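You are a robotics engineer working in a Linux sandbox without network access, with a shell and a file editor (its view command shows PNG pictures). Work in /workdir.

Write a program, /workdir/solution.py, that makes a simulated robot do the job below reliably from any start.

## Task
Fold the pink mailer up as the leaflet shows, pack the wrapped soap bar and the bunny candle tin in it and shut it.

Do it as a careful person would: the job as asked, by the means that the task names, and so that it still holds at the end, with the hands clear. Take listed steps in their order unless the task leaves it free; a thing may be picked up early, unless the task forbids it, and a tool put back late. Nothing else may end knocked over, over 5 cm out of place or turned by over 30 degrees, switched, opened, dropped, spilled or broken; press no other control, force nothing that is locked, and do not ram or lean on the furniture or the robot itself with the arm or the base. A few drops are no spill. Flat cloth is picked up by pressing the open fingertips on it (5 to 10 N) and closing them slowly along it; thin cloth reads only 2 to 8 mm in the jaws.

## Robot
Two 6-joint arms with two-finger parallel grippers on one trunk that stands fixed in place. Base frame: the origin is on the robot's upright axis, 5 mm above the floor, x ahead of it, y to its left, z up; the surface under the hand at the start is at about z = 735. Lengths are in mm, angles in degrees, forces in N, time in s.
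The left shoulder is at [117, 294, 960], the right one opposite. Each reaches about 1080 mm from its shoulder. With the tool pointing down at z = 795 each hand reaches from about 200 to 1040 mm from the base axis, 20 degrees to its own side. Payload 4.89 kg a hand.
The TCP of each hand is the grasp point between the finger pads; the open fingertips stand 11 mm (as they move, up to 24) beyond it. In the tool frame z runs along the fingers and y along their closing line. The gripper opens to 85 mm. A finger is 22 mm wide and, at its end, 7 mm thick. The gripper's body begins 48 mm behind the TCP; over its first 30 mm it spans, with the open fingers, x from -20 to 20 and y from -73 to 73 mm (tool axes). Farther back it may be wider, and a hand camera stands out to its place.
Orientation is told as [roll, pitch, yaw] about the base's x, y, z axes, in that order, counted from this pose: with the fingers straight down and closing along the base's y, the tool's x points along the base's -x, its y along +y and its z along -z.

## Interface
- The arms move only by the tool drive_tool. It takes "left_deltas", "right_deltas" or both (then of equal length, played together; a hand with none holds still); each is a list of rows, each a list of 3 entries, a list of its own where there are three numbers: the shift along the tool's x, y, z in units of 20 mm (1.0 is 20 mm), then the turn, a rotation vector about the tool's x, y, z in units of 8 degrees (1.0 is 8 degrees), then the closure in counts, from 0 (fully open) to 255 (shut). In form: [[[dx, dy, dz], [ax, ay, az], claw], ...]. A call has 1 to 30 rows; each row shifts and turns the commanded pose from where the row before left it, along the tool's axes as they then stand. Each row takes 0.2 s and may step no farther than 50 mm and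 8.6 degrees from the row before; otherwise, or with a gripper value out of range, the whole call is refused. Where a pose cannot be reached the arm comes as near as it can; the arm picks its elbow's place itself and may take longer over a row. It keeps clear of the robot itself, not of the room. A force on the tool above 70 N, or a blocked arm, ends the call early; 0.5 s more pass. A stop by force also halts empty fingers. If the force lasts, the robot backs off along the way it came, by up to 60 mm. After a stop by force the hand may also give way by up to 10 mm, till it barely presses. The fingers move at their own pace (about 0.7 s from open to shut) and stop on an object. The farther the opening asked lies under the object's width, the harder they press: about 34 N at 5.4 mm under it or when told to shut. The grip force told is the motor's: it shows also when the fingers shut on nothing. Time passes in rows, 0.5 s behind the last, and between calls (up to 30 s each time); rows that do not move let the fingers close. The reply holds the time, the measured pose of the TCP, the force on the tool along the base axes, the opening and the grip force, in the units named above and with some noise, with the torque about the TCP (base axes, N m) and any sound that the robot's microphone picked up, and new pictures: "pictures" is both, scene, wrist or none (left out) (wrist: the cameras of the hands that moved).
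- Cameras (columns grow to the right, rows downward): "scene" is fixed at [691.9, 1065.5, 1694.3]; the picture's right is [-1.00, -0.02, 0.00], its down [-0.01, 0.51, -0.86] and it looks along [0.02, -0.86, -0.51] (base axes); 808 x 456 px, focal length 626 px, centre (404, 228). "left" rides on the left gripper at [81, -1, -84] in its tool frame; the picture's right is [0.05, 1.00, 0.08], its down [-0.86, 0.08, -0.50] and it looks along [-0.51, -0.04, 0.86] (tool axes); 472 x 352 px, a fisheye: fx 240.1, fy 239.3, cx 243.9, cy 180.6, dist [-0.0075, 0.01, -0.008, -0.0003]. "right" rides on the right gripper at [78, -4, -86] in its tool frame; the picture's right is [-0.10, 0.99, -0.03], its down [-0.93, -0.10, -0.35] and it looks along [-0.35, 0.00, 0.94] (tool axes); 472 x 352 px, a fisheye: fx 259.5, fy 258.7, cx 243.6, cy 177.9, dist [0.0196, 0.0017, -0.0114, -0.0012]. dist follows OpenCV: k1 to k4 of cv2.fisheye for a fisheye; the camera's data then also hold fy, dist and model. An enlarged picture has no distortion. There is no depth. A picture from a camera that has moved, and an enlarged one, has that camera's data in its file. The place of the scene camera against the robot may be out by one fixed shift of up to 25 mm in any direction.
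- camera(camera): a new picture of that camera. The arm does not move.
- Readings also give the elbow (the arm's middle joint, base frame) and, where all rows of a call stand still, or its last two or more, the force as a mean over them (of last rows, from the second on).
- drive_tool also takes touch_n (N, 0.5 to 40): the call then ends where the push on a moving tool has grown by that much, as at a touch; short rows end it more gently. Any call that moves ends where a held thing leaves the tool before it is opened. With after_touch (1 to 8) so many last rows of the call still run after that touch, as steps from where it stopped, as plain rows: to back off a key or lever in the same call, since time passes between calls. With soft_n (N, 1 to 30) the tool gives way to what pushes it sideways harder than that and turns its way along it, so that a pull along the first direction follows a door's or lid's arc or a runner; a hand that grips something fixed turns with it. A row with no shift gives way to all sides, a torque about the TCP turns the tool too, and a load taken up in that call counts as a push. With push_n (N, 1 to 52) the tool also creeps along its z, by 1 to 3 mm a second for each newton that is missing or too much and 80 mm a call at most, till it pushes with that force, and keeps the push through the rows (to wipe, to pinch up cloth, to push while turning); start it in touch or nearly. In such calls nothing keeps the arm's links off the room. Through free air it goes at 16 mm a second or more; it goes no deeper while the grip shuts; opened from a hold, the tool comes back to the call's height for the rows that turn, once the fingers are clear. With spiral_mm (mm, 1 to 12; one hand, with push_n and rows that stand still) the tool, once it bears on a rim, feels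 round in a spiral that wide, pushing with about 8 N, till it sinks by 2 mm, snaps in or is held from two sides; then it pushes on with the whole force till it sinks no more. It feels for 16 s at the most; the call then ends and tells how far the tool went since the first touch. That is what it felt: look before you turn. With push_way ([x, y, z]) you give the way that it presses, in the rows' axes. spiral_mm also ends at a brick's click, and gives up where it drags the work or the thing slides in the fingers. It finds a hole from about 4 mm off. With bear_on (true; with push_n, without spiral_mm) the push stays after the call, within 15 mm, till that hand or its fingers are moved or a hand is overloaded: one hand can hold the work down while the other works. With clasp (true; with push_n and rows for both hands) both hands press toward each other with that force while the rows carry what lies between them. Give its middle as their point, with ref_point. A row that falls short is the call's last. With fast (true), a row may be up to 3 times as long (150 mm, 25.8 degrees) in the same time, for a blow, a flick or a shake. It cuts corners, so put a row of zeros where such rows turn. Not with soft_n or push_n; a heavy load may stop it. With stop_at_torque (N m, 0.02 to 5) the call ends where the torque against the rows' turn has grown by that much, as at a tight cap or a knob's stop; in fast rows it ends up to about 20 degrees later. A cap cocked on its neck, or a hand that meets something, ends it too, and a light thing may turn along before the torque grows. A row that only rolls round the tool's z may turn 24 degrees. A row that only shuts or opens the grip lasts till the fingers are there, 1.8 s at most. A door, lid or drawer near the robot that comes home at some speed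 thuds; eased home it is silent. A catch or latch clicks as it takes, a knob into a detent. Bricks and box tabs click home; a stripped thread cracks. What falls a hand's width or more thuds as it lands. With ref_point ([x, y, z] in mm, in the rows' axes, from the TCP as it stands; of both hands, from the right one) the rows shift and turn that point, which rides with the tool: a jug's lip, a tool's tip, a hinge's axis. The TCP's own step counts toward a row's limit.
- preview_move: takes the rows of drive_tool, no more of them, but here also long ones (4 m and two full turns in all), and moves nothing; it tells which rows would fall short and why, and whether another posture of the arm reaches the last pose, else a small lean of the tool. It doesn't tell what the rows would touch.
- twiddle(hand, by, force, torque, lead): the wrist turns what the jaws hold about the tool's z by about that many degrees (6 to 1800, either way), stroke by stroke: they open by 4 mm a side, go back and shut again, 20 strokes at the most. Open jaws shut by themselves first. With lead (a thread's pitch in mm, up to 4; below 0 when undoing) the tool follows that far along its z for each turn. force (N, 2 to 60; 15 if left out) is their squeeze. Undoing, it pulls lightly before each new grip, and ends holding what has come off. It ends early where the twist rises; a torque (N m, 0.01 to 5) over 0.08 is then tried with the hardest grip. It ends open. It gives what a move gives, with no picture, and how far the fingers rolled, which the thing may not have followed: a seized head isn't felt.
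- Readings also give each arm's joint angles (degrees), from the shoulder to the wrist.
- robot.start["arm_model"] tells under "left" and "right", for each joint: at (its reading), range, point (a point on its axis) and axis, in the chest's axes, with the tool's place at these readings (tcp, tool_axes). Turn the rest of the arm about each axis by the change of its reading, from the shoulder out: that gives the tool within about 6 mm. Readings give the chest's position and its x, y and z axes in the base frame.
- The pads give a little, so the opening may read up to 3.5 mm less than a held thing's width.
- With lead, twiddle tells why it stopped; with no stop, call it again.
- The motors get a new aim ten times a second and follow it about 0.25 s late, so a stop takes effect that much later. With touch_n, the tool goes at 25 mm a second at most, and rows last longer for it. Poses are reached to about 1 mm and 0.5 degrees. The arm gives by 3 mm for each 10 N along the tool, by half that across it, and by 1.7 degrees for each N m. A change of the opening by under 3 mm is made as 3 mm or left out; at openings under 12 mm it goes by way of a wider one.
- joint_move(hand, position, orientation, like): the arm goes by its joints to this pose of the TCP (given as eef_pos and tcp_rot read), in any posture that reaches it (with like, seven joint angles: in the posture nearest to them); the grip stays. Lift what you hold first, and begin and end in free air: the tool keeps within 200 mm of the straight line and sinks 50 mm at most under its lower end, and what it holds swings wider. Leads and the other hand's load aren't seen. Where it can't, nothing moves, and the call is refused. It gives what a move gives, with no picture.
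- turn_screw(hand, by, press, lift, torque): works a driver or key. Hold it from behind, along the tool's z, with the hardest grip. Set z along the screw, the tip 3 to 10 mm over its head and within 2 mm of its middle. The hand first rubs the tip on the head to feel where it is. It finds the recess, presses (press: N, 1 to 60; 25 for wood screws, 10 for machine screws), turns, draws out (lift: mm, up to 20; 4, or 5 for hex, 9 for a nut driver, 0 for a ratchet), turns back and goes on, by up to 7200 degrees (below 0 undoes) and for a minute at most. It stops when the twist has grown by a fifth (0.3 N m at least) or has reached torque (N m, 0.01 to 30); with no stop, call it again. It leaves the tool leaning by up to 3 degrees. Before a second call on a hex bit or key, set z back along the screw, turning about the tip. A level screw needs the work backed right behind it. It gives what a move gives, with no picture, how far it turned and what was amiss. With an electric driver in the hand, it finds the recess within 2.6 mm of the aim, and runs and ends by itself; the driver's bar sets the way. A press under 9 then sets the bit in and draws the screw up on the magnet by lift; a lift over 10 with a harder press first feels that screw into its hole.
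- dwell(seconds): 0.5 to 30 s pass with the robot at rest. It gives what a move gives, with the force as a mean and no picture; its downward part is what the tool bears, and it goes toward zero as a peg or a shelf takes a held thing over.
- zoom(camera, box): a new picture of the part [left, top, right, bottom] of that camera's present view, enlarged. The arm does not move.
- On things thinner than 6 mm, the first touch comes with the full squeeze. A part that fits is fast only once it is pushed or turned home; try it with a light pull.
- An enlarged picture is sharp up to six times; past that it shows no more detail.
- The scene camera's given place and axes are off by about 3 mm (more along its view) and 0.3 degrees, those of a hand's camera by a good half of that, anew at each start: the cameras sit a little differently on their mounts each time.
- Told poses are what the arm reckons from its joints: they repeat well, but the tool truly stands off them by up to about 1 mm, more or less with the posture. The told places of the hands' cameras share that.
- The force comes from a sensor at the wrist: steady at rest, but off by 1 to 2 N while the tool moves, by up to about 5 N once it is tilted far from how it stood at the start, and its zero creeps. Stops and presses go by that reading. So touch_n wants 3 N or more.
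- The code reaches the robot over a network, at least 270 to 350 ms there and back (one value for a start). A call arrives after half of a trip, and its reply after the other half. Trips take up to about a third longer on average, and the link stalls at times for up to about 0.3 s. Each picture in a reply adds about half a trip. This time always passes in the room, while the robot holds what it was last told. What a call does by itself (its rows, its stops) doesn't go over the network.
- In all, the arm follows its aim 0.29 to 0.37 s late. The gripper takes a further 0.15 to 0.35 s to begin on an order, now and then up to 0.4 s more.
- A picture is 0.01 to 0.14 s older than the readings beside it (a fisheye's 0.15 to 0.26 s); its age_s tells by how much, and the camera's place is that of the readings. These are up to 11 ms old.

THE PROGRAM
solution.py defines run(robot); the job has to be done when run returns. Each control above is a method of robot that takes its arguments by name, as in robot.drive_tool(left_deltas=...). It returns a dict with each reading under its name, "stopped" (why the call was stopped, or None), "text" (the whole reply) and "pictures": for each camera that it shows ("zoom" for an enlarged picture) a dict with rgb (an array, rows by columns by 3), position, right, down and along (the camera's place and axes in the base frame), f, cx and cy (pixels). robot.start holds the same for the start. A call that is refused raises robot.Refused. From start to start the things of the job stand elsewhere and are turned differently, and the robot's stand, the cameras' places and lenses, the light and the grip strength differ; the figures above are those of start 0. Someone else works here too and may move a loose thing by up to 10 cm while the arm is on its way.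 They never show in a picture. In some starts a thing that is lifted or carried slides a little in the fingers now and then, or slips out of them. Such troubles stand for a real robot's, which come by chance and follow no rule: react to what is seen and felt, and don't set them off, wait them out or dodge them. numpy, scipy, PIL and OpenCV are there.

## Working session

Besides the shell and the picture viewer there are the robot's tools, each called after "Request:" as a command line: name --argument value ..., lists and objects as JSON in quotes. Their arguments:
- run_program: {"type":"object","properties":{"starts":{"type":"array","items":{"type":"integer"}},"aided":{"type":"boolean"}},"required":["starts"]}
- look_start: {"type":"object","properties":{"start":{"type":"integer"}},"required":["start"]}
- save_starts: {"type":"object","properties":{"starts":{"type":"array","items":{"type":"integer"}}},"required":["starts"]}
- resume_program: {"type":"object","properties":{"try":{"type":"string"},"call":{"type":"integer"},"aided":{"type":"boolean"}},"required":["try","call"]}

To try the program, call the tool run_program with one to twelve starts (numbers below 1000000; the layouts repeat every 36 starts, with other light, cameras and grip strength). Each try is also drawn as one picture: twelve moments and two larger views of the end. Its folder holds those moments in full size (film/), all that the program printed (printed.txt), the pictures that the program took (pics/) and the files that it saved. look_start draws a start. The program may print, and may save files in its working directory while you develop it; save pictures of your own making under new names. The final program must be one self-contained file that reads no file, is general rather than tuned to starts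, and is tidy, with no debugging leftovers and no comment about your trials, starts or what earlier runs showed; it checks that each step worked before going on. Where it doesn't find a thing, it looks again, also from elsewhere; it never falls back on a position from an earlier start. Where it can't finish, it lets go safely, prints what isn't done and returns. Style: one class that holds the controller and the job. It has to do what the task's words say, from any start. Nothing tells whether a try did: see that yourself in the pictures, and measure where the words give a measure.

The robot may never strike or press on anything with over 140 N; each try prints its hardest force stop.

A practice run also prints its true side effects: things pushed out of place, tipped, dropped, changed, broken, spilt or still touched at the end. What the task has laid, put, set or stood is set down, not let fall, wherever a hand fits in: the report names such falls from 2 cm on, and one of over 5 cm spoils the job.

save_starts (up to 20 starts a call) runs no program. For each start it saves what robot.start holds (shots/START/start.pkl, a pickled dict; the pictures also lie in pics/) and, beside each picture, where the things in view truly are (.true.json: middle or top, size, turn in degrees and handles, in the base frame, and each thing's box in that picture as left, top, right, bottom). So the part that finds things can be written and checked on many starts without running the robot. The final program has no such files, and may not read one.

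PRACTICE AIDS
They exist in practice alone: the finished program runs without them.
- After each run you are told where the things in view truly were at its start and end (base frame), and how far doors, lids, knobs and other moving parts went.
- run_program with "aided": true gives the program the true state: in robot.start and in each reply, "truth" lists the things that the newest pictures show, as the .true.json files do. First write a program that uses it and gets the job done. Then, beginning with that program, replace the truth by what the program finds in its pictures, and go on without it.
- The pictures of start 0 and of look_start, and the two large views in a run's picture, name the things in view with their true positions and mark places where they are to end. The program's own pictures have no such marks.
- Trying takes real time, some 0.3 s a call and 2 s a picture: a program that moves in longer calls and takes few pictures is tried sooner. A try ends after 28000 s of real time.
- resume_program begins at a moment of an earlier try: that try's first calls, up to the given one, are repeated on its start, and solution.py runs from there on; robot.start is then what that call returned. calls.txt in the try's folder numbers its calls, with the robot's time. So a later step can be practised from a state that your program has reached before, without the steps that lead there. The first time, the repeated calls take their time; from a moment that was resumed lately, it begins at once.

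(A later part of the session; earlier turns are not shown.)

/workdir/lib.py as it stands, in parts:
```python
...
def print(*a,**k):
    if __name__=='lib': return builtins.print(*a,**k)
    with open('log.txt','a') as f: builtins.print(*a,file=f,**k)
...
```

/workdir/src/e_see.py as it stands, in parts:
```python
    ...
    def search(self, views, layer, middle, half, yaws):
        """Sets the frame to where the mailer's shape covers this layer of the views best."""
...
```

```bash
cd /workdir && ./mk final && python3 - <<'EOF'
import ast,re
s=open('solution.py').read(); t=ast.parse(s)
names=[n.name for n in ast.walk(t) if isinstance(n,(ast.FunctionDef,ast.ClassDef))]
for n in t.body:
    if isinstance(n,ast.Assign):
        for x in ast.walk(n.targets[0]):
            if isinstance(x,ast.Name): names.append(x.id)
    if isinstance(n,(ast.Import,ast.ImportFrom)): names+= [a.asname or a.name for a in n.names]
print('unused:',[n for n in names if len(re.findall(r'\b'+n+r'\b',s))<2])
print('long:',[i+1 for i,l in enumerate(s.split('\n')) if len(l)>120])
print([l.strip() for l in s.split('\n') if '#' in l and '-----' not in l])
print([l.strip() for l in s.split('\n') if re.search(r'open\(|truth|pickle|print\(',l)])
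EOF
sed -n 1,58p src/a_geometry.py; cat src/e_see.py
```

```text
unused: ['run', '__init__']
long: []
['ITEMS = {"tin": (52, 52, 18), "soap": (81, 51, 21)}  # length, width, height', 'PACKING_GRIPS = [(26, 0, 0), (22, 0, 0)]  # lean along the item, tip across it, skew against it', '# After any stop both hands go on from their measured poses.']
['print(f"Could not {text}: {trouble}.")', 'print(f"Could not get clear: {trouble}.")', 'print("Not done: " + ", ".join(step[0] for step in steps) + "." if steps else "The mailer is packed and shut.")']
"""Fold the pink mailer, pack the soap bar and the candle tin in it, and shut it.

Lengths are in mm and angles in degrees. A hand is named by its side g: +1 right, -1 left.
The mailer's frame has its origin under the middle of the base, X to the right and Y toward the lid.
A pose is the TCP's position, its rotation matrix and the jaws' opening.
"""
import re
from functools import partial
from itertools import product

import cv2
import numpy as np
from scipy import ndimage
from scipy.optimize import least_squares
from scipy.spatial import KDTree
from scipy.spatial.transform import Rotation

HANDS = (1, -1)
NAME = {1: "right", -1: "left"}


# ---------------------------------------------------------------- geometry

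def vec(*a):
    return np.array(a, float)


def sin(a):
    return np.sin(np.radians(a))


def cos(a):
    return np.cos(np.radians(a))


def norm(v):
    return np.linalg.norm(v, axis=-1)


def wrap(a):
    return (a + 180) % 360 - 180


def turn(x=0.0, y=0.0, z=0.0):
    """Rotation matrix of a rotation vector."""
    return cv2.Rodrigues(np.radians([x, y, z]))[0]


def turn_between(A, B):
    """Rotation vector that leads from A to B, in A's axes."""
    return Rotation.from_matrix(A.T @ B).as_rotvec(degrees=True)


UP = vec(0, 0, 1)
FLIP_X = np.diag([-1.0, 1, 1])
FLIP_Y = np.diag([1.0, -1, 1])


    # ------------------------------------------------------------ seeing

    def photo(self, g):
        picture = self.robot.camera(camera=NAME[g])["pictures"][NAME[g]]
        return make_view(picture, g, self.measured(g), posture(-g, *stacked([self.measured(-g)]))[2][0], self.table)

    def seen(self, view, layer, points):
        return sample(view[layer], project(view, points, self.mount[view["hand"]]))

    def mailer_mask(self, view, folds):
        return silhouette(self.frame, folds, lambda q: project(view, q, self.mount[view["hand"]]), view["pale"].shape)

    def without_mailer(self, view):
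        blank = np.where(cv2.dilate(self.mailer_mask(view, self.folds), np.ones((9, 9))), np.float32("nan"), 0)
        return dict(view, pale=view["pale"] + blank, colour=view["colour"] + blank[..., None])

    def fit(self, views, reach=(12, 5, 2.5), level=False, calibrate=False):
        """Fits the mailer's frame and its springy folds to the outline in the views.

        With level the table's height is fitted too, with calibrate the cameras' mounts.
        Returns the share of the outline in sight that agrees with the model.
        """
        free = list(self.springy)
        start = np.r_[self.frame, self.mount[1], self.mount[-1], [self.folds.get(name, 0) for name in free]]
        spread = np.r_[30, 30, 20 * level, 10, np.tile([2, 2, 2, 0.2, 0.2, 0.2], 2) * calibrate, [12] * len(free)]
        loose = spread > 0

        def adopt(x):
            state = start.copy()
            state[loose] += x[1:] * spread[loose]
            self.frame, self.mount = state[:4], {1: state[4:10], -1: state[10:16]}
            self.folds.update(zip(free, state[16:]))

        def misses(x):
            adopt(x)
            points = folded(self.frame, self.folds, EDGE_PANEL, EDGE_POINT)
            return np.concatenate([
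                ((partners - project(view, points[index], self.mount[view["hand"]])) * normal).sum(1)
                - 0.5 * x[0] * norm(normal) for view, (index, partners, normal, _) in zip(views, matches)])

        def cost(x):
            miss = misses(x)
            return np.r_[0.8 * miss / np.sqrt(1 + np.abs(miss) * 4 / limit), x]

        best = np.zeros(1 + loose.sum())
        for limit in reach:
            matches = [match_edges(view, self.mount[view["hand"]], self.frame, self.folds, limit) for view in views]
            best = least_squares(cost, best, max_nfev=10).x
            adopt(best)
        return (np.abs(misses(best)) < 0.8 * reach[-1]).sum() / max(40, sum(match[3] for match in matches))

    def search(self, views, layer, middle, half, yaws):
        """Sets the frame to where the mailer's shape covers this layer of the views best."""
        step = 5
        grid = plane_grid((*middle[:2], self.frame[2]), np.add(half, 320), step)
        card = mean_of_known([np.clip(self.seen(view, layer, grid), 0, 1) for view in views], 0.5) - 0.5
        eye = views[-1]["position"] - vec(*middle[:2], self.frame[2])

        def shadow(points):
            return (eye + (points - eye) * eye[2] / np.maximum(eye[2] - points[:, 2:], 30))[:, :2] / step + 64

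        found = []
        for yaw in yaws:
            shape = silhouette(vec(0, 0, 0, yaw), self.folds, shadow, (129, 129))
            pattern = 2.0 * shape - cv2.dilate(shape, np.ones((13, 13)))
            _, score, _, at = cv2.minMaxLoc(cv2.matchTemplate(card, pattern.astype(np.float32), cv2.TM_CCORR))
            found.append((score, *grid[at[1] + 64, at[0] + 64], yaw))
        self.frame = vec(*max(found)[1:])

    def scan(self, views, name):
        """Sets a fold to the angle that suits the views best: by the silhouette, and a flap's upper cut edge."""
        last = self.folds.get(name, 0)
        cards = [np.nan_to_num(np.clip(view["card"], 0, 1) - 0.5) for view in views]
        own = EDGE_PANEL == list(PANELS).index(name)
        flap = name[0] in ("front ear", "back ear", "wing")

        def agreement(angle):
            folds = {**self.folds, name: angle}
            score = sum((self.mailer_mask(view, folds) * card).sum() for view, card in zip(views, cards))
            if flap:
                edge = folded(self.frame, folds, EDGE_PANEL[own], EDGE_POINT[own] * (1, 1, 0.5))
                upper = edge[None, edge[:, 2] > edge[:, 2].mean()]
                score += 12 * sum(np.nansum(self.seen(view, "cut", upper)) for view in views)
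            return score - abs(angle - last) / 4

        self.folds[name] = max([last, *range(-30 * flap, 135, 3)], key=agreement)

    def look(self, hands, *moved):
        return self.locate([self.photo(g) for g in hands], *moved)

    def inspect(self, *moved):
        """Looks at the mailer from both sides."""
        self.gather(LOOKOUT)
        return self.look(HANDS, *moved)

    def overview(self):
        """Pictures of the table from four places, which differ from attempt to attempt."""
        views = []
        for x, lean in ((450, 14), (560, -16)):
            self.travel({g: (vec(x, -220 * g, 1170) + self.attempt * vec(20, 10 * g, -20), aim(180, lean), 85)
                         for g in HANDS})
            views += [self.photo(g) for g in HANDS]
        return views

    def locate(self, views, *moved):
        """Finds the mailer again and measures the folds named in moved; returns how far it has shifted."""
        before, folds = self.frame, dict(self.folds)
        for lost in (False, True):
            if lost:
                for half, swing in ((200, 60), (40, 30)):
                    self.search(views[-1:], "card", self.frame, half, self.frame[3] + np.arange(-swing, swing + 1, 5))
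            self.fit(views, reach=(20, 8))
            for name in dict.fromkeys([*sorted(self.springy), *moved]):
                self.scan(views, name)
            if self.fit(views, reach=(12, 5, 2.5 if self.mount[1].any() else 5)) > 0.6:
                return norm(self.frame[:2] - before[:2]) + 2 * abs(wrap(self.frame[3] - before[3]))
            self.frame, self.folds = before, dict(folds)
        raise RuntimeError("the mailer is not where it was")

    def find_table(self, views):
        """Finds the table's front right corner as a frame: x runs to the back and y to the left."""
        middle = self.blank_middle()
        grid = plane_grid(middle, 1100, 4)
        mix = np.float32([[0.33, 2, 0], [0.33, -2, 1.5], [0.33, 0, -1.5]])
        layers = [cv2.GaussianBlur(self.seen(view, "colour", grid) @ mix, (9, 9), 2) for view in views]
        slopes = [mean_of_known([np.gradient(layer, axis=axis) for layer in layers], 0) for axis in (1, 0)]

        def strongest_line(azimuth, distances, extent):
            normal, along = vec(cos(azimuth), sin(azimuth)), vec(-sin(azimuth), cos(azimuth))
            cells = (1100 - distances[:, None, None] * normal + np.arange(*extent, 8)[:, None] * along) / 4
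            across = sum(k * np.nan_to_num(sample(slope, cells)) for k, slope in zip(normal, slopes))
            strength = norm(np.median(across, 1))
            return strength.max(), distances[strength.argmax()] * normal

        corners = []
        for yaw in np.arange(-42, 42, 0.5):
            front = strongest_line(yaw, np.arange(80, 560, 2), (-300, 600))
            right = strongest_line(yaw + 90, np.arange(200, 800, 2), (-400, 150))
            corners.append((front[0] * right[0], *(middle[:2] - front[1] - right[1]), middle[2], yaw))
        self.table = vec(*max(corners)[1:])

    def find_items(self, names, views, middle, half=700, step=4, least=0.33):
        """Notes the places of the named items in this part of the table; tells whether it saw them all."""
        grid = plane_grid((*middle[:2], self.frame[2] + 19), half, step)
        colours = np.array([self.seen(self.without_mailer(view), "colour", grid) for view in views])
        fields = [edge_field(colour, step) for colour in colours]
        overexposed = ndimage.binary_erosion(colours[..., 1:2] > np.log(250), np.ones((1, 5, 5, 1)))
        field = mean_of_known(np.where(overexposed, np.nan, fields), mean_of_known(fields, 0))
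        field *= self.on_table(grid).min(-1, keepdims=True) > -15
        fits = {name: match_item(name, field, grid) for name in names}
        found = {name: vec(x, y, self.frame[2], yaw) for name, (fit, x, y, yaw) in fits.items() if fit > least}
        self.items.update(found)
        return len(found) == len(names)

    def contents(self, g):
        """Looks into the mailer from two places, against glare; returns X of each white square mm of its floor."""
        views = []
        for x in (40, -40):
            self.travel({g: placed(self.frame, shifted(OVERHEAD, x), g),
                         -g: placed(self.frame, shifted(HOME, z=110), -g)})
            views.append(self.photo(g))
        self.locate(views)
        grid = plane_grid((0, 0, 22), (76, 46), 1)
        white = np.all([sharp_steps(self.seen(view, "white", located(self.frame, grid))) > 0.21 for view in views], 0)
        white = ndimage.binary_fill_holes(ndimage.binary_closing(white, iterations=3))
        return grid[ndimage.binary_opening(white, np.ones((15, 15)))][:, 0]

    def map_things(self, views):
        """Maps how high other things may stand: pale ones are carved, and the far table counts as cluttered."""
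        views = [self.without_mailer(view) for view in views]
        grid = plane_grid((*MAP_MIDDLE, self.frame[2]), MAP_HALF, MAP_STEP)
        standing = (self.on_table(grid) > 70).all(-1)
        self.heights = 130.0 * standing * (norm(grid - self.blank_middle()) > 590)
        for place in self.items.values():
            standing &= norm(grid - place[:3]) > 60
        for height in range(0, 360, 15):
            pale = np.fmin.reduce([self.seen(view, "pale", grid + UP * height) for view in views]) > 0.5
            pale = ndimage.binary_fill_holes(ndimage.binary_closing(pale, iterations=2))
            standing &= ndimage.binary_opening(pale, np.ones((2, 2)))
            self.heights = np.maximum(self.heights, (height + 15) * standing)
        solid = np.arange(0, 700, MAP_STEP)[:, None, None] < self.heights
        solid[0, 0, 0] = True
        self.distances = (ndimage.distance_transform_edt(~solid) - 0.5) * MAP_STEP

    def on_table(self, points):
        """How far points are from the table's front edge and from its right edge."""
        return (points[..., :2] - self.table[:2]) @ turn(z=self.table[3])[:2, :2]

    def blank_middle(self):
        return located(self.frame, BLANK_MIDDLE)
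```

```bash
cd /workdir && cp solution.py final_v3.py
```

```text
(no output)
```

Request:
run_program --starts '[1124,1125,1126,1127,1128,1129,1130,1131,1132,1133,1134,1135]'

```text
start 1124: the program ran to its end; ended at 830 s after 303 calls; force stops 0; side effects: none; picture: runs/074_start1124/film.png
truly, at the start (base frame, mm): pink mailer middle [691.0, -68.0, 745.0], turned -45.0 degrees; wrapped soap bar middle [870.0, -388.0, 754.0], turned -72.0 degrees; pink mailer inside top [694.0, -65.0, 747.0], turned -45.0 degrees; bunny candle tin middle [856.0, 205.0, 753.0], turned 110.0 degrees; pink mailer front wall middle [632.0, -127.0, 745.0], turned to 0.0 degrees (shut 90.0, open 0.0); pink mailer right front ear middle [713.0, -205.0, 745.0], turned to -0.0 degrees (shut 90.0, open 0.0); pink mailer left front ear middle [553.0, -46.0, 745.0], turned to -0.0 degrees (shut 90.0, open 0.0); pink mailer left inner wall middle [553.0, 69.0, 745.0], turned to -0.0 degrees (shut 90.0, open 0.0); pink mailer left wall top middle [578.0, 45.0, 745.0], turned to -0.0 degrees (shut 90.0, open 0.0); pink mailer left outer wall middle [602.0, 20.0, 745.0], turned to -0.0 degrees (shut 90.0, open 0.0); pink mailer right outer wall middle [779.0, -156.0, 745.0], turned to -0.0 degrees (shut 90.0, open 0.0); pink mailer left back ear middle [669.0, 69.0, 745.0], turned to 0.0 degrees (shut 90.0, open 0.0); pink mailer right wall top middle [804.0, -181.0, 745.0], turned to -0.0 degrees (shut 90.0, open 0.0); pink mailer left lid wing middle [732.0, 123.0, 745.0], turned to 0.0 degrees (shut 90.0, open 0.0); pink mailer right inner wall middle [828.0, -205.0, 745.0], turned to -0.0 degrees (shut 90.0, open 0.0); striped carousel roof middle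 [718.0, 357.0, 768.0], turned -40.0 degrees
truly, at the end (base frame, mm): pink mailer left wall top middle [526.0, 33.0, 808.0], turned to 93.1 degrees (shut 90.0, open 0.0); pink mailer right wall top middle [551.0, -146.0, 808.0], turned to 92.1 degrees (shut 90.0, open 0.0); pink mailer left lid wing middle [529.0, 24.0, 783.0], turned to 93.2 degrees (shut 90.0, open 0.0); pink mailer right lid wing middle [551.0, -136.0, 783.0], turned to 92.8 degrees (shut 90.0, open 0.0); pink mailer left outer wall middle [525.0, 36.0, 777.0], turned to 89.6 degrees (shut 90.0, open 0.0); pink mailer right outer wall middle [551.0, -149.0, 777.0], turned to 89.6 degrees (shut 90.0, open 0.0); pink mailer right inner wall middle [550.0, -142.0, 777.0], turned to 87.3 degrees (shut 90.0, open 0.0); pink mailer left inner wall middle [526.0, 29.0, 777.0], turned to 86.3 degrees (shut 90.0, open 0.0); pink mailer lid middle [539.0, -56.0, 806.0], turned to 91.4 degrees (shut 90.0, open 0.0); pink mailer front wall middle [487.0, -63.0, 777.0], turned to 89.2 degrees (shut 90.0, open 0.0); pink mailer back wall middle [589.0, -49.0, 777.0], turned to 91.2 degrees (shut 90.0, open 0.0); striped carousel roof middle [718.0, 357.0, 768.0], turned -40.0 degrees
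truly, parts that move: pink mailer front wall turns from 90 (shut) to 0 (open) degrees: 0 at the start, 0 to 154 on the way, 89.2 at the end; pink mailer right front ear turns from 90 (shut) to 0 (open) degrees: -0 at the start, -50 to 162.5 on the way, 89.4 at the end; pink mailer left front ear turns from 90 (shut) to 0 (open) degrees: -0 at the start, -50 to 158.7 on the way, 89.4 at the end; pink mailer left inner wall turns from 90 (shut) to 0 (open) degrees: -0 at the start, -0 to 132.7 on the way, 86.3 at the end; pink mailer left wall top turns from 90 (shut) to 0 (open) degrees: -0 at the start, -0.8 to 94.4 on the way, 93.1 at the end; pink mailer left outer wall turns from 90 (shut) to 0 (open) degrees: -0 at the start, -0.2 to 90.5 on the way, 89.6 at the end; pink mailer right outer wall turns from 90 (shut) to 0 (open) degrees: -0 at the start, -0 to 90.5 on the way, 89.6 at the end; pink mailer left back ear turns from 90 (shut) to 0 (open) degrees: 0 at the start, -40.4 to 158.5 on the way, 89.5 at the end
The mailer is packed and shut.

start 1125: the program ran to its end; ended at 870 s after 335 calls; force stops 0; side effects: none; picture: runs/074_start1125/film.png
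truly, at the start (base frame, mm): pink mailer middle [738.0, -14.0, 741.0], turned -67.0 degrees; wrapped soap bar middle [981.0, -129.0, 750.0], turned 159.0 degrees; pink mailer inside top [742.0, -12.0, 743.0], turned -67.0 degrees; bunny candle tin middle [646.0, 287.0, 749.0], turned -103.0 degrees; pink mailer right front ear middle [707.0, -149.0, 741.0], turned to -0.0 degrees (shut 90.0, open 0.0); pink mailer left inner wall middle [663.0, 165.0, 741.0], turned to -0.0 degrees (shut 90.0, open 0.0); pink mailer right inner wall middle [813.0, -192.0, 741.0], turned to -0.0 degrees (shut 90.0, open 0.0); pink mailer right wall top middle [800.0, -161.0, 741.0], turned to -0.0 degrees (shut 90.0, open 0.0); pink mailer left wall top middle [676.0, 134.0, 741.0], turned to -0.0 degrees (shut 90.0, open 0.0); pink mailer left front ear middle [619.0, 58.0, 741.0], turned to -0.0 degrees (shut 90.0, open 0.0); pink mailer right outer wall middle [787.0, -129.0, 741.0], turned to -0.0 degrees (shut 90.0, open 0.0); pink mailer left outer wall middle [690.0, 102.0, 741.0], turned to -0.0 degrees (shut 90.0, open 0.0); pink mailer front wall middle [662.0, -46.0, 741.0], turned to 0.0 degrees (shut 90.0, open 0.0); pink mailer right back ear middle [857.0, -86.0, 741.0], turned to 0.0 degrees (shut 90.0, open 0.0); pink mailer left back ear middle [770.0, 122.0, 741.0], turned to 0.0 degrees (shut 90.0, open 0.0); striped carousel roof middle [631.0, 469.0, 763.0], turned -71.0 degrees
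truly, at the end (base frame, mm): pink mailer right wall top middle [496.0, -86.0, 804.0], turned to 91.9 degrees (shut 90.0, open 0.0); pink mailer left wall top middle [462.0, 91.0, 804.0], turned to 94.2 degrees (shut 90.0, open 0.0); pink mailer left lid wing middle [465.0, 82.0, 779.0], turned to 92.4 degrees (shut 90.0, open 0.0); pink mailer right lid wing middle [495.0, -76.0, 779.0], turned to 93.4 degrees (shut 90.0, open 0.0); pink mailer left outer wall middle [461.0, 94.0, 773.0], turned to 89.6 degrees (shut 90.0, open 0.0); pink mailer right outer wall middle [496.0, -89.0, 773.0], turned to 89.6 degrees (shut 90.0, open 0.0); pink mailer right inner wall middle [495.0, -82.0, 774.0], turned to 87.4 degrees (shut 90.0, open 0.0); pink mailer left inner wall middle [462.0, 87.0, 773.0], turned to 85.1 degrees (shut 90.0, open 0.0); pink mailer lid middle [479.0, 3.0, 802.0], turned to 91.4 degrees (shut 90.0, open 0.0); pink mailer front wall middle [428.0, -7.0, 773.0], turned to 89.2 degrees (shut 90.0, open 0.0); pink mailer tuck flap middle [431.0, -7.0, 772.0], turned to 88.2 degrees (shut 90.0, open 0.0); pink mailer back wall middle [529.0, 12.0, 773.0], turned to 91.2 degrees (shut 90.0, open 0.0)
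truly, parts that move: pink mailer right front ear turns from 90 (shut) to 0 (open) degrees: -0 at the start, -59.4 to 163.6 on the way, 89.4 at the end; pink mailer left inner wall turns from 90 (shut) to 0 (open) degrees: -0 at the start, -0 to 99.6 on the way, 85.1 at the end; pink mailer right inner wall turns from 90 (shut) to 0 (open) degrees: -0 at the start, -0 to 131.6 on the way, 87.4 at the end; pink mailer right wall top turns from 90 (shut) to 0 (open) degrees: -0 at the start, -0.8 to 94.2 on the way, 91.9 at the end; pink mailer left wall top turns from 90 (shut) to 0 (open) degrees: -0 at the start, -0.8 to 98.9 on the way, 94.2 at the end; pink mailer left front ear turns from 90 (shut) to 0 (open) degrees: -0 at the start, -59.4 to 159.4 on the way, 89.4 at the end; pink mailer right outer wall turns from 90 (shut) to 0 (open) degrees: -0 at the start, -0.1 to 90.5 on the way, 89.6 at the end; pink mailer left outer wall turns from 90 (shut) to 0 (open) degrees: -0 at the start, -0.1 to 90.4 on the way, 89.6 at the end
Could not fold the front wall up: the finger did not get under the flap.
The mailer is packed and shut.

start 1126: the program ran to its end; ended at 869 s after 327 calls; force stops 0; side effects: none; picture: runs/074_start1126/film.png
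truly, at the start (base frame, mm): pink mailer middle [671.0, -468.0, 748.0], turned 63.0 degrees; wrapped soap bar middle [712.0, -105.0, 756.0], turned 107.0 degrees; pink mailer inside top [668.0, -466.0, 750.0], turned 63.0 degrees; bunny candle tin middle [809.0, -690.0, 756.0], turned -17.0 degrees; pink mailer left lid wing middle [477.0, -486.0, 748.0], turned to 0.0 degrees (shut 90.0, open 0.0); pink mailer tuck flap middle [456.0, -357.0, 748.0], turned to -0.0 degrees (shut 90.0, open 0.0); pink mailer lid middle [525.0, -393.0, 748.0], turned to -0.0 degrees (shut 90.0, open 0.0); pink mailer left back ear middle [547.0, -531.0, 748.0], turned to 0.0 degrees (shut 90.0, open 0.0); pink mailer back wall middle [598.0, -430.0, 748.0], turned to -0.0 degrees (shut 90.0, open 0.0); pink mailer right lid wing middle [574.0, -299.0, 748.0], turned to 0.0 degrees (shut 90.0, open 0.0); pink mailer left outer wall middle [614.0, -579.0, 748.0], turned to -0.0 degrees (shut 90.0, open 0.0); pink mailer left wall top middle [598.0, -610.0, 748.0], turned to -0.0 degrees (shut 90.0, open 0.0); pink mailer left inner wall middle [582.0, -640.0, 748.0], turned to -0.0 degrees (shut 90.0, open 0.0); pink mailer right back ear middle [651.0, -331.0, 748.0], turned to 0.0 degrees (shut 90.0, open 0.0); striped carousel roof middle [811.0, 76.0, 771.0], turned -119.0 degrees; pink mailer right inner wall middle [761.0, -296.0, 748.0], turned to -0.0 degrees (shut 90.0, open 0.0)
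truly, at the end (base frame, mm): pink mailer right wall top middle [539.0, -295.0, 811.0], turned to 93.0 degrees (shut 90.0, open 0.0); pink mailer left wall top middle [529.0, -115.0, 811.0], turned to 92.7 degrees (shut 90.0, open 0.0); pink mailer left lid wing middle [531.0, -123.0, 786.0], turned to 91.2 degrees (shut 90.0, open 0.0); pink mailer right lid wing middle [540.0, -286.0, 786.0], turned to 92.0 degrees (shut 90.0, open 0.0); pink mailer right outer wall middle [539.0, -298.0, 780.0], turned to 89.6 degrees (shut 90.0, open 0.0); pink mailer left outer wall middle [529.0, -111.0, 780.0], turned to 89.6 degrees (shut 90.0, open 0.0); pink mailer right inner wall middle [539.0, -291.0, 780.0], turned to 86.4 degrees (shut 90.0, open 0.0); pink mailer left inner wall middle [529.0, -118.0, 780.0], turned to 86.6 degrees (shut 90.0, open 0.0); pink mailer lid middle [534.0, -205.0, 809.0], turned to 91.4 degrees (shut 90.0, open 0.0); pink mailer front wall middle [482.0, -208.0, 779.0], turned to 89.2 degrees (shut 90.0, open 0.0); pink mailer back wall middle [585.0, -202.0, 780.0], turned to 91.2 degrees (shut 90.0, open 0.0); striped carousel roof middle [811.0, 76.0, 771.0], turned -119.0 degrees
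truly, parts that move: pink mailer left lid wing turns from 90 (shut) to 0 (open) degrees: 0 at the start, 0 to 160.7 on the way, 91.2 at the end; pink mailer tuck flap turns from 90 (shut) to 0 (open) degrees: -0 at the start, -0 to 112.6 on the way, 88.2 at the end; pink mailer lid turns from 90 (shut) to 0 (open) degrees: -0 at the start, -2.5 to 91.5 on the way, 91.4 at the end; pink mailer left back ear turns from 90 (shut) to 0 (open) degrees: 0 at the start, -25.1 to 156.4 on the way, 89.5 at the end; pink mailer back wall turns from 90 (shut) to 0 (open) degrees: -0 at the start, -0 to 147.8 on the way, 91.2 at the end; pink mailer right lid wing turns from 90 (shut) to 0 (open) degrees: 0 at the start, -0.1 to 161.9 on the way, 92 at the end; pink mailer left outer wall turns from 90 (shut) to 0 (open) degrees: -0 at the start, -0.1 to 90.5 on the way, 89.6 at the end; pink mailer left wall top turns from 90 (shut) to 0 (open) degrees: -0 at the start, -0.8 to 94 on the way, 92.7 at the end
The mailer is packed and shut.

start 1127: the program ran to its end; ended at 908 s after 346 calls; force stops 0; side effects: none; picture: runs/074_start1127/film.png
truly, at the start (base frame, mm): pink mailer middle [705.0, -100.0, 738.0], turned 100.0 degrees; wrapped soap bar middle [952.0, -275.0, 747.0], turned 2.0 degrees; pink mailer inside top [701.0, -100.0, 740.0], turned 100.0 degrees; bunny candle tin middle [913.0, -36.0, 746.0], turned 113.0 degrees; pink mailer left lid wing middle [562.0, -232.0, 738.0], turned to 0.0 degrees (shut 90.0, open 0.0); pink mailer tuck flap middle [467.0, -142.0, 738.0], turned to -0.0 degrees (shut 90.0, open 0.0); pink mailer right inner wall middle [671.0, 91.0, 738.0], turned to -0.0 degrees (shut 90.0, open 0.0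); pink mailer lid middle [543.0, -128.0, 738.0], turned to -0.0 degrees (shut 90.0, open 0.0); pink mailer right wall top middle [677.0, 58.0, 738.0], turned to -0.0 degrees (shut 90.0, open 0.0); pink mailer left back ear middle [645.0, -225.0, 738.0], turned to 0.0 degrees (shut 90.0, open 0.0); pink mailer right outer wall middle [683.0, 23.0, 738.0], turned to -0.0 degrees (shut 90.0, open 0.0); pink mailer right back ear middle [605.0, -3.0, 738.0], turned to 0.0 degrees (shut 90.0, open 0.0); striped carousel roof middle [664.0, 407.0, 762.0], turned -63.0 degrees; pink mailer back wall middle [623.0, -114.0, 738.0], turned to -0.0 degrees (shut 90.0, open 0.0); pink mailer right front ear middle [766.0, 26.0, 738.0], turned to -0.0 degrees (shut 90.0, open 0.0); pink mailer right lid wing middle [525.0, -25.0, 738.0], turned to 0.0 degrees (shut 90.0, open 0.0)
truly, at the end (base frame, mm): pink mailer right wall top middle [548.0, -116.0, 801.0], turned to 91.6 degrees (shut 90.0, open 0.0); pink mailer left wall top middle [527.0, 63.0, 801.0], turned to 92.8 degrees (shut 90.0, open 0.0); pink mailer right lid wing middle [548.0, -106.0, 776.0], turned to 92.9 degrees (shut 90.0, open 0.0); pink mailer left lid wing middle [529.0, 54.0, 776.0], turned to 92.4 degrees (shut 90.0, open 0.0); pink mailer right outer wall middle [548.0, -119.0, 770.0], turned to 89.6 degrees (shut 90.0, open 0.0); pink mailer left outer wall middle [526.0, 67.0, 770.0], turned to 89.6 degrees (shut 90.0, open 0.0); pink mailer right inner wall middle [547.0, -112.0, 770.0], turned to 87.8 degrees (shut 90.0, open 0.0); pink mailer left inner wall middle [527.0, 60.0, 770.0], turned to 86.5 degrees (shut 90.0, open 0.0); pink mailer lid middle [537.0, -26.0, 799.0], turned to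 91.4 degrees (shut 90.0, open 0.0); pink mailer front wall middle [486.0, -32.0, 769.0], turned to 89.2 degrees (shut 90.0, open 0.0); pink mailer tuck flap middle [489.0, -32.0, 768.0], turned to 88.2 degrees (shut 90.0, open 0.0); pink mailer back wall middle [588.0, -20.0, 770.0], turned to 91.2 degrees (shut 90.0, open 0.0); striped carousel roof middle [664.0, 407.0, 762.0], turned -63.0 degrees
truly, parts that move: pink mailer left lid wing turns from 90 (shut) to 0 (open) degrees: 0 at the start, 0 to 162.2 on the way, 92.4 at the end; pink mailer tuck flap turns from 90 (shut) to 0 (open) degrees: -0 at the start, -0 to 115 on the way, 88.2 at the end; pink mailer right inner wall turns from 90 (shut) to 0 (open) degrees: -0 at the start, -0 to 130.8 on the way, 87.8 at the end; pink mailer lid turns from 90 (shut) to 0 (open) degrees: -0 at the start, -2.4 to 91.5 on the way, 91.4 at the end; pink mailer right wall top turns from 90 (shut) to 0 (open) degrees: -0 at the start, -0.8 to 94.9 on the way, 91.6 at the end; pink mailer left back ear turns from 90 (shut) to 0 (open) degrees: 0 at the start, -38.5 to 158.2 on the way, 89.5 at the end; pink mailer right outer wall turns from 90 (shut) to 0 (open) degrees: -0 at the start, -0 to 90.5 on the way, 89.6 at the end; pink mailer right back ear turns from 90 (shut) to 0 (open) degrees: 0 at the start, -38.5 to 155.9 on the way, 89.5 at the end
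Could not pack the soap: the soap is not in the jaws.
Could not pack the soap: the load has slipped out of the jaws.
The mailer is packed and shut.

start 1128: the program ran to its end; ended at 1000 s after 399 calls; force stops 0; side effects: none; picture: runs/074_start1128/film.png
truly, at the start (base frame, mm): pink mailer middle [721.0, -72.0, 750.0], turned -155.0 degrees; wrapped soap bar middle [572.0, 195.0, 758.0], turned 110.0 degrees; pink mailer inside top [722.0, -75.0, 751.0], turned -155.0 degrees; bunny candle tin middle [955.0, -301.0, 757.0], turned 164.0 degrees; pink mailer right lid wing middle [693.0, -265.0, 750.0], turned to 0.0 degrees (shut 90.0, open 0.0); pink mailer right back ear middle [652.0, -192.0, 750.0], turned to 0.0 degrees (shut 90.0, open 0.0); pink mailer right front ear middle [584.0, -44.0, 750.0], turned to -0.0 degrees (shut 90.0, open 0.0); pink mailer lid middle [789.0, -221.0, 750.0], turned to -0.0 degrees (shut 90.0, open 0.0); pink mailer front wall middle [686.0, 4.0, 750.0], turned to 0.0 degrees (shut 90.0, open 0.0); pink mailer tuck flap middle [821.0, -292.0, 750.0], turned to -0.0 degrees (shut 90.0, open 0.0); pink mailer right wall top middle [575.0, -138.0, 750.0], turned to -0.0 degrees (shut 90.0, open 0.0); pink mailer right inner wall middle [544.0, -152.0, 750.0], turned to -0.0 degrees (shut 90.0, open 0.0); pink mailer right outer wall middle [607.0, -123.0, 750.0], turned to -0.0 degrees (shut 90.0, open 0.0); pink mailer back wall middle [755.0, -147.0, 750.0], turned to -0.0 degrees (shut 90.0, open 0.0); pink mailer left front ear middle [789.0, 49.0, 750.0], turned to -0.0 degrees (shut 90.0, open 0.0); pink mailer left lid wing middle [884.0, -177.0, 750.0], turned to 0.0 degrees (shut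 90.0, open 0.0)
truly, at the end (base frame, mm): pink mailer middle [488.0, -26.0, 750.0], turned -88.0 degrees; wrapped soap bar middle [489.0, 10.0, 761.0], turned -178.0 degrees; pink mailer inside top [492.0, -26.0, 751.0], turned -88.0 degrees; bunny candle tin middle [491.0, -65.0, 760.0], turned 169.0 degrees; pink mailer tuck flap middle [528.0, -24.0, 936.0], turned to 34.2 degrees (shut 90.0, open 0.0); pink mailer left lid wing middle [515.0, 56.0, 864.0], turned to 92.8 degrees (shut 90.0, open 0.0); pink mailer right lid wing middle [521.0, -105.0, 864.0], turned to 94.0 degrees (shut 90.0, open 0.0); pink mailer left wall top middle [484.0, 64.0, 813.0], turned to 92.8 degrees (shut 90.0, open 0.0); pink mailer lid middle [541.0, -24.0, 863.0], turned to -1.3 degrees (shut 90.0, open 0.0); pink mailer right wall top middle [491.0, -116.0, 813.0], turned to 91.7 degrees (shut 90.0, open 0.0); pink mailer left outer wall middle [484.0, 67.0, 782.0], turned to 89.6 degrees (shut 90.0, open 0.0); pink mailer left inner wall middle [484.0, 60.0, 782.0], turned to 86.5 degrees (shut 90.0, open 0.0); pink mailer right outer wall middle [491.0, -119.0, 782.0], turned to 89.6 degrees (shut 90.0, open 0.0); pink mailer right inner wall middle [491.0, -112.0, 782.0], turned to 87.6 degrees (shut 90.0, open 0.0); pink mailer front wall middle [436.0, -28.0, 781.0], turned to 89.6 degrees (shut 90.0, open 0.0); pink mailer back wall middle [539.0, -24.0, 782.0], turned to 89.4 degrees (shut 90.0, open 0.0)
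truly, parts that move: pink mailer right lid wing turns from 90 (shut) to 0 (open) degrees: 0 at the start, -0.2 to 164.9 on the way, 94 at the end; pink mailer right back ear turns from 90 (shut) to 0 (open) degrees: 0 at the start, -35.9 to 156.4 on the way, 89.4 at the end; pink mailer right front ear turns from 90 (shut) to 0 (open) degrees: -0 at the start, -35.5 to 158.7 on the way, 89.4 at the end; pink mailer lid turns from 90 (shut) to 0 (open) degrees: -0 at the start, -2.5 to 11.1 on the way, -1.3 at the end; pink mailer front wall turns from 90 (shut) to 0 (open) degrees: 0 at the start, 0 to 150.6 on the way, 89.6 at the end; pink mailer tuck flap turns from 90 (shut) to 0 (open) degrees: -0 at the start, -0 to 72.3 on the way, 34.2 at the end; pink mailer right wall top turns from 90 (shut) to 0 (open) degrees: -0 at the start, -0.8 to 94.9 on the way, 91.7 at the end; pink mailer right inner wall turns from 90 (shut) to 0 (open) degrees: -0 at the start, -0 to 130.5 on the way, 87.6 at the end
Could not move the mailer to a free spot: the soap is not in the jaws.
Could not pack the soap: the load has slipped out of the jaws.
Could not fold the lid's right wing: the mailer is not where it was.
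Could not shut the lid: the mailer has shifted.
Could not shut the lid: the mailer has shifted.
Could not shut the lid: the mailer has shifted.
Could not shut the lid: the mailer has shifted.
Could not shut the lid: the mailer has shifted.
Could not shut the lid: the mailer has shifted.
Not done: shut the lid.

start 1129: the program ran to its end; ended at 805 s after 309 calls; force stops 0; side effects: none; picture: runs/074_start1129/film.png
truly, at the start (base frame, mm): pink mailer middle [628.0, -134.0, 744.0], turned 165.0 degrees; wrapped soap bar middle [855.0, -447.0, 753.0], turned 109.0 degrees; pink mailer inside top [627.0, -138.0, 746.0], turned 165.0 degrees; bunny candle tin middle [868.0, 148.0, 752.0], turned -85.0 degrees; pink mailer tuck flap middle [565.0, -368.0, 744.0], turned to -0.0 degrees (shut 90.0, open 0.0); pink mailer left lid wing middle [687.0, -320.0, 744.0], turned to 0.0 degrees (shut 90.0, open 0.0); pink mailer lid middle [586.0, -293.0, 744.0], turned to -0.0 degrees (shut 90.0, open 0.0); pink mailer left back ear middle [716.0, -242.0, 744.0], turned to 0.0 degrees (shut 90.0, open 0.0); pink mailer back wall middle [607.0, -214.0, 744.0], turned to -0.0 degrees (shut 90.0, open 0.0); pink mailer right lid wing middle [484.0, -265.0, 744.0], turned to 0.0 degrees (shut 90.0, open 0.0); pink mailer right front ear middle [540.0, -26.0, 744.0], turned to -0.0 degrees (shut 90.0, open 0.0); pink mailer right back ear middle [498.0, -184.0, 744.0], turned to 0.0 degrees (shut 90.0, open 0.0); pink mailer front wall middle [649.0, -54.0, 744.0], turned to 0.0 degrees (shut 90.0, open 0.0); pink mailer left outer wall middle [749.0, -166.0, 744.0], turned to -0.0 degrees (shut 90.0, open 0.0); pink mailer left wall top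 middle [782.0, -175.0, 744.0], turned to -0.0 degrees (shut 90.0, open 0.0); pink mailer right wall top middle [474.0, -93.0, 744.0], turned to -0.0 degrees (shut 90.0, open 0.0)
truly, at the end (base frame, mm): pink mailer right wall top middle [525.0, -140.0, 807.0], turned to 91.3 degrees (shut 90.0, open 0.0); pink mailer left wall top middle [539.0, 40.0, 807.0], turned to 93.1 degrees (shut 90.0, open 0.0); pink mailer left lid wing middle [540.0, 31.0, 782.0], turned to 91.0 degrees (shut 90.0, open 0.0); pink mailer right lid wing middle [527.0, -131.0, 782.0], turned to 92.1 degrees (shut 90.0, open 0.0); pink mailer left outer wall middle [539.0, 43.0, 776.0], turned to 89.6 degrees (shut 90.0, open 0.0); pink mailer right outer wall middle [525.0, -143.0, 776.0], turned to 89.6 degrees (shut 90.0, open 0.0); pink mailer right inner wall middle [525.0, -136.0, 776.0], turned to 88.1 degrees (shut 90.0, open 0.0); pink mailer left inner wall middle [539.0, 36.0, 776.0], turned to 86.3 degrees (shut 90.0, open 0.0); pink mailer lid middle [532.0, -50.0, 805.0], turned to 91.4 degrees (shut 90.0, open 0.0); pink mailer front wall middle [480.0, -46.0, 776.0], turned to 89.2 degrees (shut 90.0, open 0.0); pink mailer back wall middle [583.0, -54.0, 776.0], turned to 91.2 degrees (shut 90.0, open 0.0); striped carousel roof middle [757.0, 337.0, 765.0], turned -79.0 degrees
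truly, parts that move: pink mailer tuck flap turns from 90 (shut) to 0 (open) degrees: -0 at the start, -0 to 116.5 on the way, 88.2 at the end; pink mailer left lid wing turns from 90 (shut) to 0 (open) degrees: 0 at the start, 0 to 159.9 on the way, 91 at the end; pink mailer lid turns from 90 (shut) to 0 (open) degrees: -0 at the start, -6.5 to 91.5 on the way, 91.4 at the end; pink mailer left back ear turns from 90 (shut) to 0 (open) degrees: 0 at the start, -47 to 156.9 on the way, 89.5 at the end; pink mailer back wall turns from 90 (shut) to 0 (open) degrees: -0 at the start, -0 to 152.9 on the way, 91.2 at the end; pink mailer right lid wing turns from 90 (shut) to 0 (open) degrees: 0 at the start, 0 to 162.3 on the way, 92.1 at the end; pink mailer right front ear turns from 90 (shut) to 0 (open) degrees: -0 at the start, -51.4 to 160.3 on the way, 89.4 at the end; pink mailer right back ear turns from 90 (shut) to 0 (open) degrees: 0 at the start, -47 to 154.8 on the way, 89.5 at the end
The mailer is packed and shut.

start 1130: the program ran to its end; ended at 935 s after 345 calls; force stops 0; side effects: none; picture: runs/074_start1130/film.png
truly, at the start (base frame, mm): pink mailer middle [798.0, 41.0, 739.0], turned 157.0 degrees; wrapped soap bar middle [725.0, -272.0, 748.0], turned -95.0 degrees; pink mailer inside top [796.0, 37.0, 740.0], turned 157.0 degrees; bunny candle tin middle [786.0, 204.0, 747.0], turned 128.0 degrees; pink mailer right front ear middle [726.0, 160.0, 739.0], turned to -0.0 degrees (shut 90.0, open 0.0); pink mailer right inner wall middle [619.0, 116.0, 739.0], turned to -0.0 degrees (shut 90.0, open 0.0); pink mailer right wall top middle [651.0, 103.0, 739.0], turned to -0.0 degrees (shut 90.0, open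 0.0); pink mailer right outer wall middle [683.0, 89.0, 739.0], turned to -0.0 degrees (shut 90.0, open 0.0); pink mailer tuck flap middle [704.0, -182.0, 739.0], turned to -0.0 degrees (shut 90.0, open 0.0); striped carousel roof middle [630.0, 500.0, 760.0], turned -59.0 degrees; pink mailer front wall middle [830.0, 117.0, 739.0], turned to 0.0 degrees (shut 90.0, open 0.0); pink mailer lid middle [734.0, -111.0, 739.0], turned to -0.0 degrees (shut 90.0, open 0.0); pink mailer right lid wing middle [637.0, -70.0, 739.0], turned to 0.0 degrees (shut 90.0, open 0.0); pink mailer right back ear middle [663.0, 9.0, 739.0], turned to 0.0 degrees (shut 90.0, open 0.0); pink mailer left lid wing middle [831.0, -151.0, 739.0], turned to 0.0 degrees (shut 90.0, open 0.0); pink mailer left front ear middle [933.0, 73.0, 739.0], turned to -0.0 degrees (shut 90.0, open 0.0)
truly, at the end (base frame, mm): pink mailer right wall top middle [519.0, -62.0, 802.0], turned to 91.2 degrees (shut 90.0, open 0.0); pink mailer left wall top middle [482.0, 115.0, 802.0], turned to 93.6 degrees (shut 90.0, open 0.0); pink mailer right lid wing middle [518.0, -53.0, 776.0], turned to 92.6 degrees (shut 90.0, open 0.0); pink mailer left lid wing middle [485.0, 106.0, 776.0], turned to 91.7 degrees (shut 90.0, open 0.0); pink mailer right outer wall middle [519.0, -65.0, 770.0], turned to 89.6 degrees (shut 90.0, open 0.0); pink mailer left outer wall middle [481.0, 118.0, 770.0], turned to 89.6 degrees (shut 90.0, open 0.0); pink mailer right inner wall middle [518.0, -58.0, 771.0], turned to 88.1 degrees (shut 90.0, open 0.0); pink mailer left inner wall middle [483.0, 111.0, 771.0], turned to 85.7 degrees (shut 90.0, open 0.0); pink mailer lid middle [501.0, 26.0, 799.0], turned to 91.4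 degrees (shut 90.0, open 0.0); pink mailer front wall middle [449.0, 16.0, 770.0], turned to 89.2 degrees (shut 90.0, open 0.0); pink mailer back wall middle [550.0, 37.0, 770.0], turned to 91.2 degrees (shut 90.0, open 0.0)
truly, parts that move: pink mailer right front ear turns from 90 (shut) to 0 (open) degrees: -0 at the start, -62.2 to 166.7 on the way, 89.4 at the end; pink mailer right inner wall turns from 90 (shut) to 0 (open) degrees: -0 at the start, -0 to 136.2 on the way, 88.1 at the end; pink mailer right wall top turns from 90 (shut) to 0 (open) degrees: -0 at the start, -0.8 to 94.7 on the way, 91.2 at the end; pink mailer right outer wall turns from 90 (shut) to 0 (open) degrees: -0 at the start, -0 to 90.5 on the way, 89.6 at the end; pink mailer tuck flap turns from 90 (shut) to 0 (open) degrees: -0 at the start, -0 to 115.5 on the way, 88.1 at the end; pink mailer front wall turns from 90 (shut) to 0 (open) degrees: 0 at the start, 0 to 157.7 on the way, 89.2 at the end; pink mailer lid turns from 90 (shut) to 0 (open) degrees: -0 at the start, -7.3 to 91.5 on the way, 91.4 at the end; pink mailer right lid wing turns from 90 (shut) to 0 (open) degrees: 0 at the start, -0.2 to 162.8 on the way, 92.6 at the end
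Could not pack the soap: the fingers did not get round the soap.
The mailer is packed and shut.

start 1131: the program ran to its end; ended at 969 s after 377 calls; force stops 0; side effects: none; picture: runs/074_start1131/film.png
truly, at the start (base frame, mm): pink mailer middle [595.0, 21.0, 736.0], turned 49.0 degrees; wrapped soap bar middle [799.0, -287.0, 745.0], turned 10.0 degrees; pink mailer inside top [592.0, 23.0, 737.0], turned 49.0 degrees; bunny candle tin middle [625.0, 276.0, 743.0], turned 62.0 degrees; pink mailer left front ear middle [582.0, -118.0, 736.0], turned to -0.0 degrees (shut 90.0, open 0.0); pink mailer right inner wall middle [722.0, 167.0, 736.0], turned to -0.0 degrees (shut 90.0, open 0.0); pink mailer right back ear middle [607.0, 159.0, 736.0], turned to 0.0 degrees (shut 90.0, open 0.0); pink mailer right wall top middle [700.0, 141.0, 736.0], turned to -0.0 degrees (shut 90.0, open 0.0); pink mailer right lid wing middle [540.0, 208.0, 736.0], turned to 0.0 degrees (shut 90.0, open 0.0); pink mailer right outer wall middle [677.0, 115.0, 736.0], turned to -0.0 degrees (shut 90.0, open 0.0); pink mailer front wall middle [657.0, -34.0, 736.0], turned to 0.0 degrees (shut 90.0, open 0.0); pink mailer left wall top middle [489.0, -100.0, 736.0], turned to -0.0 degrees (shut 90.0, open 0.0); pink mailer left inner wall middle [467.0, -125.0, 736.0], turned to -0.0 degrees (shut 90.0, open 0.0); pink mailer left outer wall middle [512.0, -74.0, 736.0], turned to -0.0 degrees (shut 90.0, open 0.0); striped carousel roof middle [557.0, 463.0, 760.0], turned -72.0 degrees; pink mailer right front ear middle [730.0, 52.0, 736.0], turned to -0.0 degrees (shut 90.0, open 0.0)
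truly, at the end (base frame, mm): pink mailer left wall top middle [466.0, 121.0, 798.0], turned to 93.5 degrees (shut 90.0, open 0.0); pink mailer right wall top middle [467.0, -59.0, 798.0], turned to 92.2 degrees (shut 90.0, open 0.0); pink mailer left lid wing middle [468.0, 112.0, 773.0], turned to 91.7 degrees (shut 90.0, open 0.0); pink mailer right lid wing middle [468.0, -50.0, 773.0], turned to 92.9 degrees (shut 90.0, open 0.0); pink mailer left outer wall middle [466.0, 125.0, 767.0], turned to 89.6 degrees (shut 90.0, open 0.0); pink mailer left inner wall middle [466.0, 117.0, 768.0], turned to 85.8 degrees (shut 90.0, open 0.0); pink mailer right outer wall middle [467.0, -62.0, 767.0], turned to 89.6 degrees (shut 90.0, open 0.0); pink mailer right inner wall middle [467.0, -55.0, 768.0], turned to 87.1 degrees (shut 90.0, open 0.0); pink mailer lid middle [467.0, 31.0, 796.0], turned to 91.4 degrees (shut 90.0, open 0.0); pink mailer front wall middle [415.0, 31.0, 767.0], turned to 89.2 degrees (shut 90.0, open 0.0); pink mailer back wall middle [517.0, 31.0, 767.0], turned to 91.2 degrees (shut 90.0, open 0.0); striped carousel roof middle [557.0, 463.0, 760.0], turned -72.0 degrees
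truly, parts that move: pink mailer left front ear turns from 90 (shut) to 0 (open) degrees: -0 at the start, -25.1 to 161.5 on the way, 89.4 at the end; pink mailer right inner wall turns from 90 (shut) to 0 (open) degrees: -0 at the start, -0 to 130.9 on the way, 87.1 at the end; pink mailer right back ear turns from 90 (shut) to 0 (open) degrees: 0 at the start, -25.9 to 156.2 on the way, 89.5 at the end; pink mailer right wall top turns from 90 (shut) to 0 (open) degrees: -0 at the start, -0.8 to 94 on the way, 92.2 at the end; pink mailer right lid wing turns from 90 (shut) to 0 (open) degrees: 0 at the start, 0 to 163.4 on the way, 92.9 at the end; pink mailer right outer wall turns from 90 (shut) to 0 (open) degrees: -0 at the start, -0.1 to 90.4 on the way, 89.6 at the end; pink mailer front wall turns from 90 (shut) to 0 (open) degrees: 0 at the start, 0 to 148 on the way, 89.2 at the end; pink mailer left wall top turns from 90 (shut) to 0 (open) degrees: -0 at the start, -0.7 to 95 on the way, 93.5 at the end
Could not pack the soap: the soap is not in the jaws.
Could not pack the soap: there is no room to take the soap.
The mailer is packed and shut.

start 1132: the program ran to its end; ended at 792 s after 304 calls; force stops 0; side effects: none; picture: runs/074_start1132/film.png
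truly, at the start (base frame, mm): pink mailer middle [671.0, 16.0, 744.0], turned 60.0 degrees; wrapped soap bar middle [844.0, -187.0, 752.0], turned -156.0 degrees; pink mailer inside top [667.0, 18.0, 746.0], turned 60.0 degrees; bunny candle tin middle [920.0, -96.0, 751.0], turned 105.0 degrees; pink mailer right lid wing middle [580.0, 189.0, 744.0], turned to 0.0 degrees (shut 90.0, open 0.0); pink mailer right back ear middle [656.0, 154.0, 744.0], turned to 0.0 degrees (shut 90.0, open 0.0); pink mailer lid middle [528.0, 98.0, 744.0], turned to -0.0 degrees (shut 90.0, open 0.0); pink mailer right wall top middle [750.0, 155.0, 744.0], turned to -0.0 degrees (shut 90.0, open 0.0); pink mailer right inner wall middle [767.0, 184.0, 744.0], turned to -0.0 degrees (shut 90.0, open 0.0); pink mailer right outer wall middle [733.0, 124.0, 744.0], turned to -0.0 degrees (shut 90.0, open 0.0); pink mailer tuck flap middle [461.0, 136.0, 744.0], turned to -0.0 degrees (shut 90.0, open 0.0); striped carousel roof middle [622.0, 469.0, 765.0], turned -63.0 degrees; pink mailer back wall middle [599.0, 57.0, 744.0], turned to -0.0 degrees (shut 90.0, open 0.0); pink mailer left inner wall middle [574.0, -152.0, 744.0], turned to -0.0 degrees (shut 90.0, open 0.0); pink mailer left wall top middle [591.0, -123.0, 744.0], turned to -0.0 degrees (shut 90.0, open 0.0); pink mailer right front ear middle [797.0, 73.0, 744.0], turned to -0.0 degrees (shut 90.0, open 0.0)
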